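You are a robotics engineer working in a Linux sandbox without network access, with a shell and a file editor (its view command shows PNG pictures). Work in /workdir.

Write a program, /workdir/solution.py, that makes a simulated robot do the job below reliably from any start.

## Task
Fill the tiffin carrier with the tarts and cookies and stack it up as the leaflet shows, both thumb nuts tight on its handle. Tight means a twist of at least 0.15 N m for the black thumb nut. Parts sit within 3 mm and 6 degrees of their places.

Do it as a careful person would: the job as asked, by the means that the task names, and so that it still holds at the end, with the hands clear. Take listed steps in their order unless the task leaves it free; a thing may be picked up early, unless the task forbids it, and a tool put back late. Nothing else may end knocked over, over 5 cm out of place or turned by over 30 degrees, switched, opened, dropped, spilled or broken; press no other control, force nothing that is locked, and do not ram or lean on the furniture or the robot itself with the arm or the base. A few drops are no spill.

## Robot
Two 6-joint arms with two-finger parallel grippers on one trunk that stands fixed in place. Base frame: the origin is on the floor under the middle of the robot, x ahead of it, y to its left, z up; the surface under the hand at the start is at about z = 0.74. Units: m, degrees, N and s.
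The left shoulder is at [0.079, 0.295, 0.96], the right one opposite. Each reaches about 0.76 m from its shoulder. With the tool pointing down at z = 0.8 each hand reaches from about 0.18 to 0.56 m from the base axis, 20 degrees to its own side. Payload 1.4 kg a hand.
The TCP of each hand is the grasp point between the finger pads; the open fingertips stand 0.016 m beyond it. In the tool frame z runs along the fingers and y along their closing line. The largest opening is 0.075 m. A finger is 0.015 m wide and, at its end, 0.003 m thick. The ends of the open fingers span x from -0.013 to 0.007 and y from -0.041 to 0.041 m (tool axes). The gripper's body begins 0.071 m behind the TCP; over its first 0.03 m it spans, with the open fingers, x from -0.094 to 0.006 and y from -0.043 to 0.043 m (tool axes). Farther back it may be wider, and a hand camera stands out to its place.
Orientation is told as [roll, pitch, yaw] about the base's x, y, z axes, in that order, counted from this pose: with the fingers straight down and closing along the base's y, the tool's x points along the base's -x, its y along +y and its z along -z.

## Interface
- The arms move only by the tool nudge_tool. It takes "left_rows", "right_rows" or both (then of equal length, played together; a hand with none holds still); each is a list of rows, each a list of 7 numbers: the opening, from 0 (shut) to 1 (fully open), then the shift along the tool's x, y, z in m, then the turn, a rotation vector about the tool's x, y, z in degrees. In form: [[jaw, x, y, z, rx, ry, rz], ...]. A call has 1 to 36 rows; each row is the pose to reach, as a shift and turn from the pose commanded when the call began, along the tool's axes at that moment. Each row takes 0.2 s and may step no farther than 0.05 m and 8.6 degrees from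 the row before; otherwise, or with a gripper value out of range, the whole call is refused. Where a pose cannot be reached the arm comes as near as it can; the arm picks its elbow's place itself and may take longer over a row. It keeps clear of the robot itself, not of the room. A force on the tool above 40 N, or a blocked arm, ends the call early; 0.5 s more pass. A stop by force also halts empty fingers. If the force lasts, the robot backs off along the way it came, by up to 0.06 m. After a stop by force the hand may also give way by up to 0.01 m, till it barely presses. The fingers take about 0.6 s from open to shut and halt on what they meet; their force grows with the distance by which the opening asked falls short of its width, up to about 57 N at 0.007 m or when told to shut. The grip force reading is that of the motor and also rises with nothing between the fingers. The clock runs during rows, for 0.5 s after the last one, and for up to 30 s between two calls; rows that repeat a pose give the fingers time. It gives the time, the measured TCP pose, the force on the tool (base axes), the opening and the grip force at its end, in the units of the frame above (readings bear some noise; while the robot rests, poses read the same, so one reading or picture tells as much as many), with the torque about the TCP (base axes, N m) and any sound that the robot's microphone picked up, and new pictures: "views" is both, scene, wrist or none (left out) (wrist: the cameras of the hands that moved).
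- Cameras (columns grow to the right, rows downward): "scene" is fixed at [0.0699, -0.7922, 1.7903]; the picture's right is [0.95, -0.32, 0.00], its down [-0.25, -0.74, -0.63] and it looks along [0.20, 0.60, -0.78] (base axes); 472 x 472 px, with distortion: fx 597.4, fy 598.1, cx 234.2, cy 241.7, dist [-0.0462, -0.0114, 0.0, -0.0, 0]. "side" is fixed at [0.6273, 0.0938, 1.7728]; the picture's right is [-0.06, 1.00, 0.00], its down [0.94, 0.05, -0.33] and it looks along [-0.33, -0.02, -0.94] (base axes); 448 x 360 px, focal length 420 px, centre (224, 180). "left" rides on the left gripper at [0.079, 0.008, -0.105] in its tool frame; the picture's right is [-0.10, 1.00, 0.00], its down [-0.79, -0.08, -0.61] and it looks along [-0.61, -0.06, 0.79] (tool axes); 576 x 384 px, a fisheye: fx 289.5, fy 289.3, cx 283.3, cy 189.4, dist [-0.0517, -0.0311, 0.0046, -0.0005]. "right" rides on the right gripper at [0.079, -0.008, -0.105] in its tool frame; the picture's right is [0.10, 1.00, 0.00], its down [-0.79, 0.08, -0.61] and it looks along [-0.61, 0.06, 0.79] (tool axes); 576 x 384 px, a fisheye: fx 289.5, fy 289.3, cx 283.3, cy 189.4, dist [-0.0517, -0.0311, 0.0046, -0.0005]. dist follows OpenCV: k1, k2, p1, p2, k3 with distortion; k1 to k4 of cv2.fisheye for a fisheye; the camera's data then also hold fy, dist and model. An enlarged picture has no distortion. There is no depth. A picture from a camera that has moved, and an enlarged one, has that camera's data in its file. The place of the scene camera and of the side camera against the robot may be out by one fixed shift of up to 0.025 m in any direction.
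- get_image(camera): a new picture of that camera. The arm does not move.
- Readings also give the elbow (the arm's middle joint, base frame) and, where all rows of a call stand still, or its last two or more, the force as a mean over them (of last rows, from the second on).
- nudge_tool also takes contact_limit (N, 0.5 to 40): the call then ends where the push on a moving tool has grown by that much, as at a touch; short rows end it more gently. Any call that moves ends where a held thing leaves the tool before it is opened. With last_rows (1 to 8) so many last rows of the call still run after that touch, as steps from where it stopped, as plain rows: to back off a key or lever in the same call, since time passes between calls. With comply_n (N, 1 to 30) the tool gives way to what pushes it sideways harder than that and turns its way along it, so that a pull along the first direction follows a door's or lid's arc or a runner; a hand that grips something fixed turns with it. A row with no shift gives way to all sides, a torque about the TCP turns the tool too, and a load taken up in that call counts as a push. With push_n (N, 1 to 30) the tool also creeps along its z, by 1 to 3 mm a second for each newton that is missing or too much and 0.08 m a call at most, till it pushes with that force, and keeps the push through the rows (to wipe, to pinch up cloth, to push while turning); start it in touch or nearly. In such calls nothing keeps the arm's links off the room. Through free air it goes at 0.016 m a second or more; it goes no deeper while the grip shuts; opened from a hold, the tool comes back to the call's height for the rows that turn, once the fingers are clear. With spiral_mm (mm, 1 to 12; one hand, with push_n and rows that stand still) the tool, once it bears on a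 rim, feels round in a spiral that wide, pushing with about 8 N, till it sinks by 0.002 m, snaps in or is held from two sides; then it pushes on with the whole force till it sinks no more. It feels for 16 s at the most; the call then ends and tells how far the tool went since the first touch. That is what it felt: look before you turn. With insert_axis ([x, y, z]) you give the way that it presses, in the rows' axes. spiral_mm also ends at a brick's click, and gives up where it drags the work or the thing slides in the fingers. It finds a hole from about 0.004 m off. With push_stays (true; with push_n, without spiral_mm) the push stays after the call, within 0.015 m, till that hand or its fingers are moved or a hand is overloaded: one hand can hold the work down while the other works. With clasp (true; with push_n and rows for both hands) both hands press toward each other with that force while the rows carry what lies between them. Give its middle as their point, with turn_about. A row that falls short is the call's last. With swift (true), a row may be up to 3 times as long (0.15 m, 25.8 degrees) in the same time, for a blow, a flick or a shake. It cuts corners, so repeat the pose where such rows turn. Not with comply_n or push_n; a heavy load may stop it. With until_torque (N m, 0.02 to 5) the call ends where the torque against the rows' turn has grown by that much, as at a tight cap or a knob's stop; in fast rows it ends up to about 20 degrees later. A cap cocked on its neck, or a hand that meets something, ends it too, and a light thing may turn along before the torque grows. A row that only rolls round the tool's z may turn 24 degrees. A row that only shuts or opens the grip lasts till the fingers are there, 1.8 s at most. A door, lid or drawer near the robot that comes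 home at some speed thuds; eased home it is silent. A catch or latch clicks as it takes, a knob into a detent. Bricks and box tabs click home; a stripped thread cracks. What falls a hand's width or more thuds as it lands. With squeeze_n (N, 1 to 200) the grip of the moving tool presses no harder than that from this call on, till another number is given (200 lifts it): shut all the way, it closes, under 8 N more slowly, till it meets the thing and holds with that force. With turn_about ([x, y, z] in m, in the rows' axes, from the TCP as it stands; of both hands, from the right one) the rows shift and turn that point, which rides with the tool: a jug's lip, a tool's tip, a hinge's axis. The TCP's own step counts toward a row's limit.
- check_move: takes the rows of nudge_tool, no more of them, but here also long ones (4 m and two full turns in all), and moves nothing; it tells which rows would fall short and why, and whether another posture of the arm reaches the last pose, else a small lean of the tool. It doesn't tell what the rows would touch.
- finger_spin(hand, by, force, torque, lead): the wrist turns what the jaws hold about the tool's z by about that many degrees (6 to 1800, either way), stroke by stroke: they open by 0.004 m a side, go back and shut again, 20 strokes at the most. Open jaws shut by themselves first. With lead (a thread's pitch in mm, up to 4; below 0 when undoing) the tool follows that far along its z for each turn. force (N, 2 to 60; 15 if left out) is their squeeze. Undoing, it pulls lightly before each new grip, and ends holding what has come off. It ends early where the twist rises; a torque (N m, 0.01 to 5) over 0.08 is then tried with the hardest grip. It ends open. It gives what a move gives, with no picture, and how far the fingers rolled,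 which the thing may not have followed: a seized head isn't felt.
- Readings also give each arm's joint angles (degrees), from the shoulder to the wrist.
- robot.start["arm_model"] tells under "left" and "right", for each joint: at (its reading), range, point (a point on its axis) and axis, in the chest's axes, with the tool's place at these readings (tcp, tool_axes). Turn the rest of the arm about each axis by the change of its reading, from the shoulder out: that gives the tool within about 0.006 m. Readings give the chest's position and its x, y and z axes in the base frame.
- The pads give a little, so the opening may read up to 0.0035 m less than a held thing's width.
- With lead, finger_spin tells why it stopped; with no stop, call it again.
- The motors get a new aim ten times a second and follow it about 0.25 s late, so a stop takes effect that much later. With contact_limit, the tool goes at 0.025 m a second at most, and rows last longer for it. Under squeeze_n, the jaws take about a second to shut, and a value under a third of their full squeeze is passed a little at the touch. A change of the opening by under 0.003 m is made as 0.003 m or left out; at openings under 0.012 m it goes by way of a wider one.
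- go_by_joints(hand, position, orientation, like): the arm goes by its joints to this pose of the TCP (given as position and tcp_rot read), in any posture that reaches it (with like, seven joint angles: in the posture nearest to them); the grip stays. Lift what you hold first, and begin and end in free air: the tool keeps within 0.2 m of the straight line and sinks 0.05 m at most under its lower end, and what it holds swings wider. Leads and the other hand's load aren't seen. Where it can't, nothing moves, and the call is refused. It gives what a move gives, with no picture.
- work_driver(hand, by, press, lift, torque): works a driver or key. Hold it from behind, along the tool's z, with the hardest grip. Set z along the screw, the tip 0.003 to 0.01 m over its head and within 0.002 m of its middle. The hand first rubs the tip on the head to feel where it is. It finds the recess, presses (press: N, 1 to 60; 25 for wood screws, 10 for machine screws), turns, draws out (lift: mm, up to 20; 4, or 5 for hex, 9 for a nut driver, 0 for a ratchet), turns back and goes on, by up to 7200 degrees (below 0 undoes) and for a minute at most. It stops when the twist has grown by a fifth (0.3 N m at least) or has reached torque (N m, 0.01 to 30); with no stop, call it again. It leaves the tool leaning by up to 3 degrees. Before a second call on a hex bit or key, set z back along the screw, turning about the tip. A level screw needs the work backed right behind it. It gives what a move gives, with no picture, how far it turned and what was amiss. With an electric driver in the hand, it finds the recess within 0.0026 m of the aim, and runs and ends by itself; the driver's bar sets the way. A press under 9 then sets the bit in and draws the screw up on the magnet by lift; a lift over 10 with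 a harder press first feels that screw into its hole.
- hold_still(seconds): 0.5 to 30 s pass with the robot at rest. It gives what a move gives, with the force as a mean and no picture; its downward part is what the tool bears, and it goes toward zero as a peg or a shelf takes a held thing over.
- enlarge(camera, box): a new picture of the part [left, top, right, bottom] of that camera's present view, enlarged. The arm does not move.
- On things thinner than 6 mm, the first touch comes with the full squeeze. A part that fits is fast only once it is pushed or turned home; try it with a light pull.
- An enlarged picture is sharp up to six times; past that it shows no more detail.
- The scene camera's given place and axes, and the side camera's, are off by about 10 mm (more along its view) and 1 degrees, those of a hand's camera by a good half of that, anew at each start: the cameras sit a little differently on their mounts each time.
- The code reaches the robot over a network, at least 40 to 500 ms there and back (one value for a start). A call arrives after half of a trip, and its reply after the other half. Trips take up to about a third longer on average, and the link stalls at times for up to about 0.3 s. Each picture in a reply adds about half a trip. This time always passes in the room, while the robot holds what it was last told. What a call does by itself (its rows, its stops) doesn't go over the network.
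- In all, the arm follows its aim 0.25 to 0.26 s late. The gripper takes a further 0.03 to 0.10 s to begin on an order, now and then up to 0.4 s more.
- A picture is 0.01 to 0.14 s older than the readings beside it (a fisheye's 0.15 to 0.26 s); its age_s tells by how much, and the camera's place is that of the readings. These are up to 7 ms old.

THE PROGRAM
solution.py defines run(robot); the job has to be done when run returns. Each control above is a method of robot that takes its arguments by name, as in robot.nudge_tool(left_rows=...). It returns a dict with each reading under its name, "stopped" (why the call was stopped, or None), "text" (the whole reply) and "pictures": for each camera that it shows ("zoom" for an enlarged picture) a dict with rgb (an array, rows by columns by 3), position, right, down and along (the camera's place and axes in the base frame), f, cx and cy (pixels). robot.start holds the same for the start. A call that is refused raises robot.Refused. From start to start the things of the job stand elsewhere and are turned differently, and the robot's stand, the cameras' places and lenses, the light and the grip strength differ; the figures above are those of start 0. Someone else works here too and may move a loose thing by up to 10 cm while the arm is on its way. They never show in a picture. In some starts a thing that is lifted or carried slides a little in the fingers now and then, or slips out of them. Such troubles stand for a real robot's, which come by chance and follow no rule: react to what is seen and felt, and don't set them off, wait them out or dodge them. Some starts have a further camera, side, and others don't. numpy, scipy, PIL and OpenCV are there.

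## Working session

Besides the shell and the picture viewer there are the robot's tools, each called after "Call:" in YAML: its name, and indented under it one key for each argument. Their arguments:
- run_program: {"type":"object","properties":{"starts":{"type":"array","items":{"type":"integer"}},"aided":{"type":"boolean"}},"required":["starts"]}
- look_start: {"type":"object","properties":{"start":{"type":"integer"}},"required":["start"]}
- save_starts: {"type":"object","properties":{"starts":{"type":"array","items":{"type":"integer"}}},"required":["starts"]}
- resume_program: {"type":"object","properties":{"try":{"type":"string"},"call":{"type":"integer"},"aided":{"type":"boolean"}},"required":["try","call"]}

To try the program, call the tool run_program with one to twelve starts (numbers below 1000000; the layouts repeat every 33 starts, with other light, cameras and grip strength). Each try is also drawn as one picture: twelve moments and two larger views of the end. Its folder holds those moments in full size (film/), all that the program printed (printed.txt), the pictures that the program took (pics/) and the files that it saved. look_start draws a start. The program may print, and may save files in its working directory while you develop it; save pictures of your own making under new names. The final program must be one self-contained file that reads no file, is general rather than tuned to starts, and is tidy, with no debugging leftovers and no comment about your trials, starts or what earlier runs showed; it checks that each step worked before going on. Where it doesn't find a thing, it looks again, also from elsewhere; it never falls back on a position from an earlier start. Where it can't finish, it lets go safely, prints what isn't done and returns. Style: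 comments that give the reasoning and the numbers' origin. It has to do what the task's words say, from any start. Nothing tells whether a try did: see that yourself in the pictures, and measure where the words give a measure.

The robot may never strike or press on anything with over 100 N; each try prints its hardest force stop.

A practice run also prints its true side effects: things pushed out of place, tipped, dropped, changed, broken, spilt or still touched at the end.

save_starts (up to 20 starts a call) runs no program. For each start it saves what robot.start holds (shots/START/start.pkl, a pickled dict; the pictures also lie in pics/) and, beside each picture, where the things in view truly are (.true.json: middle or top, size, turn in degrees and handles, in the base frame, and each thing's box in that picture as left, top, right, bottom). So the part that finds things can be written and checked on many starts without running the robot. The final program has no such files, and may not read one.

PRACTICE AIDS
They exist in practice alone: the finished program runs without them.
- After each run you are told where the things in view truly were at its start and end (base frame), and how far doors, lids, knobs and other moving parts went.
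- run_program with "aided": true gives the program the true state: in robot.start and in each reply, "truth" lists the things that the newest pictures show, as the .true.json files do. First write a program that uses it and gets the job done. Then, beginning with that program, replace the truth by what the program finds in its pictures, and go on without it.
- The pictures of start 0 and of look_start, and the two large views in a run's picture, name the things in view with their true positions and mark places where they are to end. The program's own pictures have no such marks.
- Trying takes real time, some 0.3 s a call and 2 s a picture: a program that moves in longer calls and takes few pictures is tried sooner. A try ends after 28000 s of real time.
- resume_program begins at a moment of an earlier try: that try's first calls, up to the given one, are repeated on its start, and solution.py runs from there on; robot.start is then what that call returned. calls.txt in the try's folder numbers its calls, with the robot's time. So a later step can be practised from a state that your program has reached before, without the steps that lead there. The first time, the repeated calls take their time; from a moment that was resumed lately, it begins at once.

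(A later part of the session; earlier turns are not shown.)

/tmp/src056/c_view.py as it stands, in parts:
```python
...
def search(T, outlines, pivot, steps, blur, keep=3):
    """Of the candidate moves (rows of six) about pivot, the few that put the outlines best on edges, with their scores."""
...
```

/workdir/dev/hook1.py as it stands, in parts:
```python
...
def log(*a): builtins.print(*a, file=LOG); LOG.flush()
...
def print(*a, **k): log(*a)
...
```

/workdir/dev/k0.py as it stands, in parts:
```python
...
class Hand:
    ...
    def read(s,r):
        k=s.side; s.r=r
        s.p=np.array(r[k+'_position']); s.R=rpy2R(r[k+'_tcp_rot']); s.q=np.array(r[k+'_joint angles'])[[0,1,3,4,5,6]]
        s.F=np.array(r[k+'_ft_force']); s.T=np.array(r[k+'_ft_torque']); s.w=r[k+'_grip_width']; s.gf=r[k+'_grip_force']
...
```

```bash
cd /workdir; cat > /tmp/gr.py <<'EOF'
import sys,re
for run in sys.argv[1:]:
    d='/workdir/runs/%s/'%run
    T={}
    for l in open(d+'calls.txt'):
        p=l.split()
        if p and p[0].isdigit(): T[int(p[0])]=float(p[1]) if re.match(r'[\d.]+$',p[1]) else float(p[2])
    last=None; print(run)
    for l in open(d+'log.txt'):
        m=re.match(r' (\d+) pick (\w+) at (\S+) (\S+) (\S+) lean (\d+) (\w+) cost (\S+) yaw (\S+) tilt (\S+)',l)
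        if m: last=m
        m=re.match(r'   (\d+) grip 0.0 -> (\S+) F (\S+)',l)
        if m and last and last.group(2) in('pineapple','chocolate','cashew'):
            n=int(m.group(1)); print('  %4d %-9s (%4.0f %4.0f) lean %2s tilt %3s w %s F %s dt %.2f'%(n,last.group(2),float(last.group(3)),float(last.group(4)),last.group(6),last.group(10),m.group(2),m.group(3),T[n]-T[n-1]))
EOF
head -5 runs/056_start198/calls.txt | cut -c1-150; python /tmp/gr.py 056_start198 056_start199 056_start215
```

```text
1 6.1 s nudge_tool
2 8.4 s nudge_tool
3 11.4 s nudge_tool
4 11.7 s get_image
5 13.0 s nudge_tool
056_start198
   101 pineapple ( 554  -32) lean  0 tilt  20 w 24.7 F 3.2 dt 2.40
   134 pineapple ( 226 -188) lean  1 tilt   1 w 24.8 F 3.2 dt 2.40
   168 pineapple ( 244  109) lean  0 tilt  21 w 24.7 F 3.5 dt 2.40
   201 pineapple ( 395 -182) lean  0 tilt  10 w 25.4 F 2.9 dt 2.40
   378 chocolate ( 627 -236) lean  1 tilt  21 w 24.5 F 4.1 dt 2.50
   420 chocolate ( 328 -332) lean  0 tilt  21 w 25.0 F 2.6 dt 2.40
   462 chocolate ( 556   80) lean  1 tilt  22 w 24.8 F 2.8 dt 2.40
   502 chocolate ( 494  -96) lean 80 tilt  -4 w 26.6 F 1.7 dt 2.40
   532 chocolate ( 304  -26) lean  1 tilt  20 w 24.7 F 3.4 dt 2.40
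   571 chocolate ( 421   29) lean  0 tilt  20 w 26.3 F 1.7 dt 3.00
   708 cashew    ( 277 -278) lean  0 tilt  26 w 25.0 F 2.7 dt 2.40
   755 cashew    ( 510 -170) lean  1 tilt  22 w 24.8 F 3.6 dt 2.40
   796 cashew    ( 267 -338) lean  0 tilt   0 w 22.9 F 6.2 dt 2.90
   843 cashew    ( 252   -8) lean  1 tilt  21 w 25.0 F 3.1 dt 2.30
056_start199
    96 pineapple ( 624  -92) lean  0 tilt  27 w 24.7 F 2.9 dt 2.20
   144 pineapple ( 548   26) lean  1 tilt  21 w 25.1 F 4.1 dt 2.20
   188 pineapple ( 538  -37) lean  0 tilt  21 w 27.0 F 1.8 dt 2.40
   225 pineapple ( 452 -169) lean  0 tilt  10 w 25.3 F 2.8 dt 2.20
   329 chocolate ( 554 -182) lean  1 tilt  21 w 26.6 F 2.0 dt 2.40
   364 chocolate ( 346 -245) lean  1 tilt  21 w 25.3 F 2.3 dt 2.20
   402 chocolate ( 194 -118) lean  2 tilt  -8 w 26.8 F 1.2 dt 2.30
   440 chocolate ( 344  -39) lean  1 tilt  21 w 26.2 F 1.7 dt 2.40
   524 cashew    ( 226 -247) lean  1 tilt  21 w 24.9 F 3.4 dt 2.20
   563 cashew    ( 336 -162) lean  1 tilt  21 w 25.1 F 3.7 dt 2.20
   598 cashew    ( 270 -136) lean  2 tilt  22 w 25.6 F 3.3 dt 2.20
   641 cashew    ( 443  -22) lean  2 tilt   2 w 27.0 F 1.2 dt 2.40
   646 cashew    ( 443  -22) lean  2 tilt   2 w 0.0 F 10.2 dt 1.30
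   712 cashew    ( 520  -26) lean 81 tilt  47 w 25.6 F 3.2 dt 2.40
   741 cashew    ( 525    8) lean  1 tilt  21 w 26.0 F 2.1 dt 2.20
056_start215
   163 pineapple ( 708  -88) lean  1 tilt  51 w 24.7 F 3.7 dt 2.50
   189 pineapple ( 348   33) lean  1 tilt  20 w 25.3 F 2.8 dt 2.40
   235 pineapple ( 360  -88) lean  1 tilt  21 w 26.4 F 1.5 dt 2.70
   280 pineapple ( 291 -370) lean  1 tilt  20 w 25.0 F 3.2 dt 2.40
   328 pineapple ( 564 -358) lean 21 tilt  27 w 21.7 F 11.7 dt 3.00
   369 pineapple ( 351   24) lean  2 tilt  12 w 23.1 F 5.9 dt 3.20
   436 pineapple ( 427  -27) lean  1 tilt  11 w 22.7 F 3.9 dt 7.00
   441 pineapple ( 427  -27) lean  1 tilt  11 w 0.4 F 0.1 dt 1.60
   508 pineapple ( 426  -25) lean  0 tilt  10 w 23.2 F 1.7 dt 6.90
   513 pineapple ( 426  -25) lean  0 tilt  10 w 0.0 F 34.9 dt 1.60
   575 pineapple ( 432  -22) lean  0 tilt  10 w 19.2 F 5.6 dt 3.40
   606 pineapple ( 494    2) lean  1 tilt  21 w 24.9 F 3.4 dt 2.50
   643 pineapple ( 455   17) lean  1 tilt  21 w 24.7 F 3.2 dt 2.60
   716 pineapple ( 432  -29) lean  0 tilt  10 w 26.3 F 1.6 dt 2.60
   750 pineapple ( 454   12) lean  0 tilt  10 w 26.7 F 1.8 dt 2.40
   821 pineapple ( 434  -27) lean  1 tilt  10 w 26.5 F 1.1 dt 2.50
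   876 pineapple ( 430  -27) lean  0 tilt  21 w 23.0 F 6.2 dt 3.00
  1008 chocolate ( 417 -339) lean  0 tilt  20 w 25.2 F 2.5 dt 2.40
  1048 chocolate ( 467 -400) lean  1 tilt  27 w 24.9 F 2.8 dt 2.40
  1086 chocolate ( 310 -104) lean  1 tilt  21 w 24.7 F 3.7 dt 2.40
  1133 chocolate ( 542 -177) lean  1 tilt  11 w 25.3 F 3.2 dt 2.50
  1185 chocolate ( 497   -4) lean  0 tilt  21 w 25.0 F 3.3 dt 2.70
  1509 cashew    ( 367 -136) lean  1 tilt  21 w 27.3 F 1.7 dt 2.50
  1549 cashew    ( 701 -186) lean  1 tilt  48 w 25.0 F 3.0 dt 2.40
  1578 cashew    ( 363   80) lean  1 tilt  21 w 24.7 F 3.3 dt 2.40
  1629 cashew    ( 308 -166) lean  1 tilt  22 w 24.7 F 3.4 dt 2.40
  1678 cashew    ( 478 -165) lean 32 tilt  10 w 26.3 F 1.9 dt 2.40
  1738 cashew    ( 477  -39) lean  0 tilt  26 w 26.9 F 1.6 dt 3.00
```

```bash
cd /workdir; awk '/^ 1[4-9][0-9] pick/ && /pineapple/ {f=1} /^ 2[0-9][0-9] pick/ {f=0} f' runs/056_start199/log.txt | grep -v "in hand" | cut -c1-130 | head -50; awk '$1>=176 && $1<=214' runs/056_start199/calls.log | cut -c1-150
```

```text
 172 pick pineapple at 538.8 -39.0 740.0 lean 0 right cost 7.8 yaw 18 tilt 20 -> 438.9 118.0 754.7 lean 0 yaw 27 tilt 20
   177 examine pineapple doubt 0.05 -> pineapple lean 0 score 0.67 lead 0.40 d -0.4 1.7 1.7 (0.8s)
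 177 pick pineapple at 538.5 -37.2 741.7 lean 0 right cost 7.3 yaw 18 tilt 21 -> 438.9 118.0 754.7 lean 0 yaw 27 tilt 20
   179 fit pineapple 0.71 d 0.0 -0.2 0.3 0.2 -0.2 -0.0
   183 fit pineapple 0.66 d -0.9 -0.1 0.7 0.2 -0.3 0.0
   187 fit pineapple 0.68 d 0.4 0.4 -0.5 0.3 -0.1 0.0
   188 grip 0.0 -> 27.0 F 1.8
   190 fit pineapple 0.66 d -0.8 1.9 0.7 0.7 -0.4 -1.0
   195 fit base 0.74 d -1.8 4.4 2.5 0.8 -0.1 -0.4
   195 fit pineapple 0.70 d -0.1 0.2 -0.1 0.2 0.2 -0.6
   201 fit base 0.74 d 0.2 -0.1 -0.5 0.8 -0.2 0.0
   201 fit pineapple 0.71 d -0.2 0.1 0.4 0.7 -0.9 -0.5
   204 fit base 0.75 d -0.1 0.0 0.3 0.8 -0.2 -0.0
   204 fit pineapple 0.68 d 0.3 0.7 0.2 1.6 -0.8 -1.4
   207 fit base 0.75 d 0.4 -0.1 0.2 0.8 -0.2 -0.0
   207 fit pineapple 0.72 d -0.5 0.9 0.4 2.6 -0.3 -1.3
      SET pineapple 22.1 -22.4 15.6 yaw 27 tilt 21
   210 grip 35.4 -> 35.5 F 0.0
   212 grip 32.2 -> 32.7 F 0.1
   214 fit base 0.75 d 0.4 0.4 -0.2 0.9 -0.1 0.0
   214 fit pineapple 0.48 d 0.4 -3.2 0.0 0.1 0.0 0.0
      AFTER 19.2 -23.1 11.7
===== put_in ['pineapple'] 214
178 right rows 10 pos [0.5358, -0.035, 0.8105] rot [9.9, -21.5, 16.3] F [-1.4, -1.2, -0.6] w 41.6 gf 0.0 
180 right rows 15 pos [0.538, -0.0338, 0.785] rot [9.8, -21.8, 16.6] F [0.9, -0.1, 1.1] w 41.6 gf 0.0 
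181 right rows 10 pos [0.5346, -0.0356, 0.7784] rot [10.0, -21.2, 16.4] F [0.9, 0.3, -0.6] w 41.6 gf 0.0 
182 right rows 10 pos [0.537, -0.0343, 0.7829] rot [9.9, -21.5, 16.4] F [0.1, 0.2, 0.3] w 41.6 gf 0.1 
184 right rows 13 pos [0.5365, -0.0355, 0.7687] rot [9.9, -21.8, 16.4] F [1.5, -0.4, 0.7] w 41.6 gf 0.0 
185 right rows 10 pos [0.5348, -0.0346, 0.7689] rot [9.8, -21.5, 16.6] F [-5.5, -2.4, 0.2] w 41.6 gf 0.0 
188 right rows 3 pos [0.5343, -0.0334, 0.769] rot [9.8, -21.5, 16.7] F [1.0, 0.5, 0.3] w 27.0 gf 1.8 {'squeeze_n': 1.9}
189 right rows 8 pos [0.5327, -0.0346, 0.8094] rot [9.7, -20.7, 16.7] F [-0.6, 0.2, -1.9] w 27.0 gf 0.8 
191 right rows 4 pos [0.5338, -0.0343, 0.8578] rot [9.7, -21.1, 16.7] F [-0.5, -0.1, -0.6] w 27.0 gf 0.8 
192 right rows 9 pos [0.435, 0.12, 0.8551] rot [9.4, -21.1, 25.1] F [3.2, 2.9, 1.5] w 27.0 gf 1.0 
193 right rows 13 pos [0.4315, 0.1196, 0.8151] rot [9.0, -20.2, 25.6] F [-7.2, -8.1, -1.0] w 27.0 gf 1.0 
196 right rows 10 pos [0.4322, 0.1224, 0.8254] rot [10.4, -21.4, 24.8] F [-0.8, -1.1, -0.4] w 27.0 gf 1.6 
197 right rows 10 pos [0.4315, 0.1231, 0.8209] rot [10.7, -21.3, 24.5] F [0.4, 0.3, 0.1] w 27.0 gf 1.2 
198 right rows 16 pos [0.4319, 0.124, 0.7891] rot [10.4, -21.5, 24.8] F [1.4, 1.1, -1.1] w 27.0 gf 1.6 
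199 right rows 10 pos [0.4308, 0.1219, 0.7849] rot [10.3, -21.1, 24.9] F [-2.1, -2.5, 0.2] w 27.0 gf 1.7 
200 right rows 10 pos [0.4324, 0.1238, 0.7885] rot [10.6, -21.5, 24.7] F [1.9, 1.9, 0.3] w 27.0 gf 1.3 
202 right rows 10 pos [0.432, 0.1242, 0.7859] rot [10.5, -21.5, 24.7] F [3.9, 3.7, -0.1] w 27.0 gf 1.4 
203 right rows 10 pos [0.4319, 0.122, 0.7821] rot [10.5, -21.5, 24.6] F [-3.5, -3.3, -0.1] w 19.4 gf 1.0 
205 right rows 10 pos [0.4312, 0.1229, 0.7861] rot [10.4, -21.2, 24.6] F [-0.9, -1.0, 0.4] w 19.6 gf 6.5 
206 right rows 10 pos [0.4309, 0.1219, 0.7825] rot [10.4, -21.3, 24.8] F [0.1, 0.7, -1.2] w 19.6 gf 7.0 
208 right rows 10 pos [0.4322, 0.1242, 0.7878] rot [10.6, -21.6, 24.6] F [-1.1, -0.6, -0.4] w 19.6 gf 6.1 
209 right rows 10 pos [0.4318, 0.1226, 0.7871] rot [10.3, -21.3, 24.7] F [-0.4, -1.2, 0.0] w 19.6 gf 6.0 
210 right rows 3 pos [0.4325, 0.123, 0.7883] rot [10.3, -21.4, 24.7] F [-1.1, -1.7, -0.2] w 35.5 gf 0.0 
211 right rows 4 pos [0.4311, 0.1225, 0.7954] rot [10.2, -21.1, 24.8] F [-0.9, -1.1, -0.9] w 35.5 gf 0.0 
212 right rows 3 pos [0.4312, 0.1223, 0.7962] rot [10.1, -21.0, 24.7] F [0.3, -0.6, -0.9] w 32.7 gf 0.1 
213 right rows 16 pos [0.432, 0.1234, 0.8329] rot [10.4, -21.5, 24.9] F [-7.5, -7.4, -1.0] w 32.7 gf 0.1 
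```

```bash
cd /workdir; ls dev/x*.py | tr '\n' ' '; for r in 040 041 042 050 052; do echo "== $r"; f=$(ls -d runs/${r}_* | head -1); grep -n -E "^(WAYS|VARIANTS|METHODS|MODES|V) *=" -A4 $f/solution.py | cut -c1-260 | head -8; done; cat dev/x26.py | cut -c1-220
```

```text
dev/x1.py dev/x10.py dev/x11.py dev/x12.py dev/x13.py dev/x14.py dev/x15.py dev/x16.py dev/x17.py dev/x18.py dev/x19.py dev/x2.py dev/x20.py dev/x21.py dev/x22.py dev/x23.py dev/x24.py dev/x25.py dev/x26.py dev/x27.py dev/x28.py dev/x3.py dev/x30.py dev/x4.py dev/x5.py dev/x6.py dev/x6a.py dev/x7.py dev/x8.py dev/x9.py == 040
== 041
== 042
== 050
== 052
def run(robot):
    J = make(robot); J.first_survey(); rng = np.random.default_rng(int(abs(robot.start['left_position'][0]) * 1e5))
    def call(arm, rows, **k):
        t0 = arm.reply['t']; arm.call('nudge_tool', **{arm.side + '_rows': rows}, **k); arm.opening = rows[-1][0] * OPEN
        return '%.2f %.1f %.2f %d' % (arm.width * 1000, arm.reply[arm.side + '_grip_force'], arm.reply['t'] - t0, bool(arm.reply['stopped']))
    ps = sorted([t for t in J.loose if t.kind == 'pastry' and t.doubt < .1], key=lambda t: norm(pos(t.T)[:2] - MIDDLE)); n = 0
    for t in ps:
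        if n >= 400: break
        try:
            t.examined = True; ms = J.takes(t, t.T)
            if not ms or ms[0].cost > 12: continue
            m = ms[0]; arm, g = m.arm, m.grasp; t.T = m.start
            J.go(arm, raised(t.T @ g.T, HOVER), g.opening)
            if not J.look_at_part(arm, t): continue
            arm.follow([raised(t.T @ g.T, CLOSE)], pace=.01, shake=True, rest=0)
            if not J.look_at_part(arm, t): continue
            P = t.T @ g.T; arm.follow([P], pace=.01, shake=True, rest=0); arm.settle(P, within=1.4 * MM)
            log('VAR', t.name, arm.side); y = lows = 0
            for k in range(120):
                if k % 30 == 29:
                    if not J.look_at_part(arm, t): break
                    arm.follow([t.T @ g.T], pace=.01, shake=True, rest=0); y = 0
                sq, w0 = [(1.0, 38.7), (1.0, 39.3), (1.0, 39.9), (1.0, 40.5), (1.3, 39.3), (1.3, 39.9), (1.3, 40.5), (1.3, 41.1), (1.9, 41.2), (1.9, 41.2)][rng.integers(10)]; mode = 'shift'
                new = rng.uniform(-1.5, 1.5) * MM; dy, y = new - y, new
                a = call(arm, [[w0 / 75, 0, 0, 0, 0, 0, 0], [w0 / 75, 0, dy, 0, 0, 0, 0]])
                b = call(arm, [[0] * 7] * 3, squeeze_n=float(sq)); w, F = arm.width, arm.reply[arm.side + '_grip_force']
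                c = call(arm, [[0] * 7] * 4) if k % 3 == 0 else '0 0 0 0'
                log('RES', mode, sq, '%.1f' % w0, a, b, c); n += 1
                lows = lows + 1 if F < .3 else 0
                if w < .0219 or F > 9 or lows > 2: break
            call(arm, [[.55, 0, 0, 0, 0, 0, 0]] * 2); arm.follow([raised(arm.T, .045)])
        except (Failed, robot.Refused) as e:
            log('ERR', e)
def print(*a, **k): log(*a)
```

```bash
cd /workdir; cat > /tmp/gh.py <<'EOF'
import sys,re,glob,numpy as np
H=[]
for d in sorted(sum([glob.glob('/workdir/runs/%s_*'%r) for r in sys.argv[1:]],[])):
    try: L=open(d+'/calls.log').read().split('\n')
    except: continue
    T={int(l.split()[0]):float(l.split()[1]) for l in open(d+'/calls.txt') if l[:1].isdigit()}
    G={}
    for l in open(d+'/log.txt'):
        m=re.match(r'   (\d+) grip (\S+) -> (\S+) F (\S+)',l)
        if m: G[int(m.group(1))]=float(m.group(2))
    cur=None
    for l in L:
        m=re.match(r'(\d+) (\w+) rows (\d+) pos \[(.*?)\].* w (\S+) gf (\S+) (.*)',l)
        if not m: continue
        n,side,z,w,gf,opt=int(m.group(1)),m.group(2),float(m.group(4).split(',')[2]),float(m.group(5)),float(m.group(6)),m.group(7)
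        if re.search(r"squeeze_n': 1\.\d",opt):
            cur=dict(run=d[14:],n=n,side=side,w=w,gf=gf,dt=T.get(n,0)-T.get(n-1,0),seq=[]); H.append(cur)
        elif cur and side==cur['side']:
            if G.get(n,0)>0 or 'squeeze' in opt: cur=None
            else: cur['seq'].append((n,w,gf,z))
H=[h for h in H if h['w']>15]
print(len(H),'holds')
for lo,hi in ((15,24),(24,25),(25,25.5),(25.5,26),(26,26.5),(26.5,27),(27,30)):
    S=[h for h in H if lo<=h['w']<hi]; J=[h for h in S if any(10<s[1]<h['w']-1.2 for s in h['seq'])]
    print('w %.1f-%.1f n %d  mean gf %.1f closes later %d'%(lo,hi,len(S),np.mean([h['gf'] for h in S]) if S else 0,len(J)))
for h in H:
    j=[k for k,s in enumerate(h['seq']) if 10<s[1]<h['w']-1.2]
    if j or h['w']<24:
        k=j[0] if j else None
        print(h['run'],h['n'],'w',h['w'],'gf',h['gf'],'dt %.1f'%h['dt'],'' if k is None else 'later: call %d (%d of %d) '%(h['seq'][k][0],k,len(h['seq']))+' '.join('%.1f/%.1f'%s[1:3] for s in h['seq'][max(k-3,0):k+2]))
EOF
python /tmp/gh.py 044 045 046 047 048 049 051 054 055 056; ls runs | cut -c1-3 | sort | uniq -c | tail -16 | tr '\n' ' '
```

```text
      5 041       5 042      12 043       1 044       1 045       1 046      12 047      10 048      12 049       6 050       7 051       7 052       4 053       1 054      12 055      12 056 Traceback (most recent call last):
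  File "/tmp/gh.py", line 8, in <module>
    for l in open(d+'/log.txt'):
             ~~~~^^^^^^^^^^^^^^
FileNotFoundError: [Errno 2] No such file or directory: '/workdir/runs/044_start68/log.txt'
```

```bash
cd /workdir; cat dev/x27.py | cut -c1-200 | tail -22; grep -h "^RES\|^SER\|^TS" runs/053_*/log.txt | head -24 | cut -c1-200; echo; for f in x19 x20 x21 x22 x23 x24; do echo "-- $f"; grep -n -E "mode|sq" dev/$f.py | cut -c1-230 | head -6; done
```

```text
            log('VAR', t.name, arm.side); y = lows = 0
            for k in range(120):
                if k % 30 == 29:
                    if not J.look_at_part(arm, t): break
                    arm.follow([t.T @ g.T], pace=.01, shake=True, rest=0); y = 0
                sq, w0 = [(1.9, 41.3), (1.9, 41.9), (1.3, 41.1)][rng.integers(3)]
                new = rng.uniform(-1.5, 1.5) * MM; dy, y = new - y, new
                a = call(arm, [[w0 / 75, 0, 0, 0, 0, 0, 0], [w0 / 75, 0, dy, 0, 0, 0, 0]])
                nn = int(rng.integers(3, 8)); S = []; T = []
                def jig(n, sign): return [[0, 0, 0, 0, 0, 0, sign * .3 * ((i + 1) % 2)] for i in range(n)]
                sign = (-1) ** k; t0 = arm.reply['t']
                S.append(call(arm, jig(nn, sign), squeeze_n=float(sq))); tt = nn % 2
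                while arm.reply['t'] - t0 < 3.2:
                    S.append(call(arm, jig(1, sign * (-1 if tt else 1)))); tt = 1 - tt
                w, F = arm.width, arm.reply[arm.side + '_grip_force']
                log('SER', sq, w0, nn, '|', ' | '.join(S)); n += 1
                lows = lows + 1 if F < .3 else 0
                if w < .0219 or F > 9 or lows > 2: break
            call(arm, [[.55, 0, 0, 0, 0, 0, 0]] * 2); arm.follow([raised(arm.T, .045)])
        except (Failed, robot.Refused) as e:
            log('ERR', e)
def print(*a, **k): log(*a)
SER 1.9 41.9 7 | 25.60 2.6 2.00 0 | 25.60 2.8 0.80 0 | 25.60 2.8 0.80 0
SER 1.3 41.1 7 | 27.80 1.1 1.90 0 | 27.80 1.1 0.80 0 | 27.80 1.4 0.80 0
SER 1.9 41.3 3 | 29.10 1.2 1.10 0 | 25.50 2.2 0.80 0 | 25.50 2.9 0.80 0 | 25.50 2.8 0.90 0
SER 1.3 41.1 4 | 28.60 0.9 1.40 0 | 24.00 4.7 1.20 0 | 24.00 5.3 0.80 0
SER 1.9 41.9 6 | 25.60 2.1 1.80 0 | 25.60 2.8 0.70 0 | 25.60 2.8 0.80 0
SER 1.3 41.1 5 | 27.80 0.6 1.60 0 | 27.80 1.8 0.80 0 | 27.80 1.4 0.80 0 | 27.80 1.0 0.80 0
SER 1.9 41.3 6 | 25.30 2.8 1.80 0 | 25.50 3.3 0.80 0 | 25.50 2.8 0.70 0
SER 1.3 41.1 5 | 24.10 4.2 2.10 0 | 24.30 4.5 0.80 0 | 24.30 4.5 0.80 0
SER 1.3 41.1 6 | 24.00 5.1 2.30 0 | 24.00 5.0 1.00 0
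SER 1.9 41.3 5 | 26.20 10.4 1.60 0 | 24.90 3.6 0.80 0 | 24.90 4.1 0.80 0
SER 1.9 41.3 5 | 25.60 7.7 1.70 0 | 24.80 4.3 0.70 0 | 24.80 3.8 0.80 0
SER 1.3 41.1 7 | 27.90 0.8 2.00 0 | 27.90 1.3 0.70 0 | 27.90 1.3 0.80 0
SER 1.3 41.1 4 | 28.10 0.9 1.40 0 | 28.10 0.5 0.70 0 | 28.10 1.1 0.80 0 | 28.10 0.6 0.80 0
SER 1.9 41.3 5 | 26.00 8.0 1.60 0 | 24.90 3.6 0.70 0 | 24.90 3.5 0.80 0 | 24.90 3.9 0.80 0
SER 1.3 41.1 6 | 28.10 0.9 1.70 0 | 28.10 0.9 0.80 0 | 28.10 0.4 0.80 0
SER 1.3 41.1 6 | 24.30 3.9 2.40 0 | 24.30 4.3 0.70 0 | 24.30 4.5 0.80 0
SER 1.3 41.1 3 | 28.60 1.5 1.20 0 | 24.00 5.3 1.30 0 | 24.00 5.0 0.70 0 | 24.00 5.1 0.80 0
SER 1.9 41.3 6 | 24.80 3.3 1.90 0 | 24.90 3.8 0.80 0 | 24.90 4.1 0.70 0
SER 1.9 41.9 7 | 25.50 2.3 2.00 0 | 25.50 3.1 0.80 0 | 25.50 2.8 0.70 0
SER 1.9 41.9 4 | 27.10 1.6 1.40 0 | 27.10 1.0 0.80 0 | 27.10 1.4 0.70 0 | 27.10 2.0 0.80 0
SER 1.9 41.9 7 | 25.60 2.9 2.00 0 | 25.60 2.7 0.70 0 | 25.60 2.7 0.80 0
SER 1.9 41.3 6 | 27.10 1.5 1.80 0 | 27.10 1.8 0.70 0 | 27.10 1.9 0.80 0
SER 1.3 41.1 3 | 28.20 0.8 1.40 0 | 24.30 5.1 1.30 0 | 24.40 4.4 0.70 0
SER 1.3 41.1 5 | 25.60 5.9 1.60 0 | 25.00 3.4 0.80 0 | 25.00 3.3 0.80 0

-- x19
12:            arm.grip(0, rows=4, squeeze_n=1 + (k % 2)); out.append(st(arm))
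-- x20
20:    for xy, target, sq, ramp in (((.555, -.18), 26.3, 200, 0), ((.538, -.037), 26.3, 3, 0), ((.23, -.247), 26.3, 200, 1), ((.548, .03), 25.8, 200, 1)):
27:            if ramp: arm.grip(.032, rows=2, squeeze_n=sq)
28:            arm.grip(target * MM, rows=3, squeeze_n=sq); out.append(st(arm))
34:            log('RES', target, sq, ramp, t.name, ' '.join(out))
-- x21
-- x22
9:        'S2': lambda a, k: [rows(a, [0] * 3, squeeze_n=2)],
10:        'S2.5': lambda a, k: [rows(a, [0] * 3, squeeze_n=2.5)],
11:        'S3': lambda a, k: [rows(a, [0] * 3, squeeze_n=3)],
12:        'S1.6': lambda a, k: [rows(a, [0] * 3, squeeze_n=1.6)],
13:        'P28': lambda a, k: [rows(a, [28.3] * 3, squeeze_n=200)],
-- x23
11:        t0 = arm.reply['t']; F0 = np.array(arm.reply[arm.side + '_ft_force']); arm.grip(0, squeeze_n=1.8)
-- x24
23:                w0 = 41.4 - .3 * rng.integers(5); sq = rng.choice([1.5, 1.8, 2.1]); mode = rng.choice(['plain', 'plain', 'jig', 'one'])
26:                rows = {'plain': [[0] * 7] * 3, 'one': [[0] * 7], 'jig': [[0, 0, 0, 0, 0, 0, .3 * ((i + 1) % 2)] for i in range(8)]}[mode]
27:                b = call(arm, rows, squeeze_n=float(sq)); w, F = arm.width, arm.reply[arm.side + '_grip_force']
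28:                c = call(arm, [[0, 0, 0, -.001, 0, 0, 0], [0, 0, 0, 0, 0, 0, 0]]) if mode != 'plain' or k % 3 == 0 else '0 0 0 0'
29:                log('RES', mode, sq, '%.1f' % w0, a, b, c); n += 1
```

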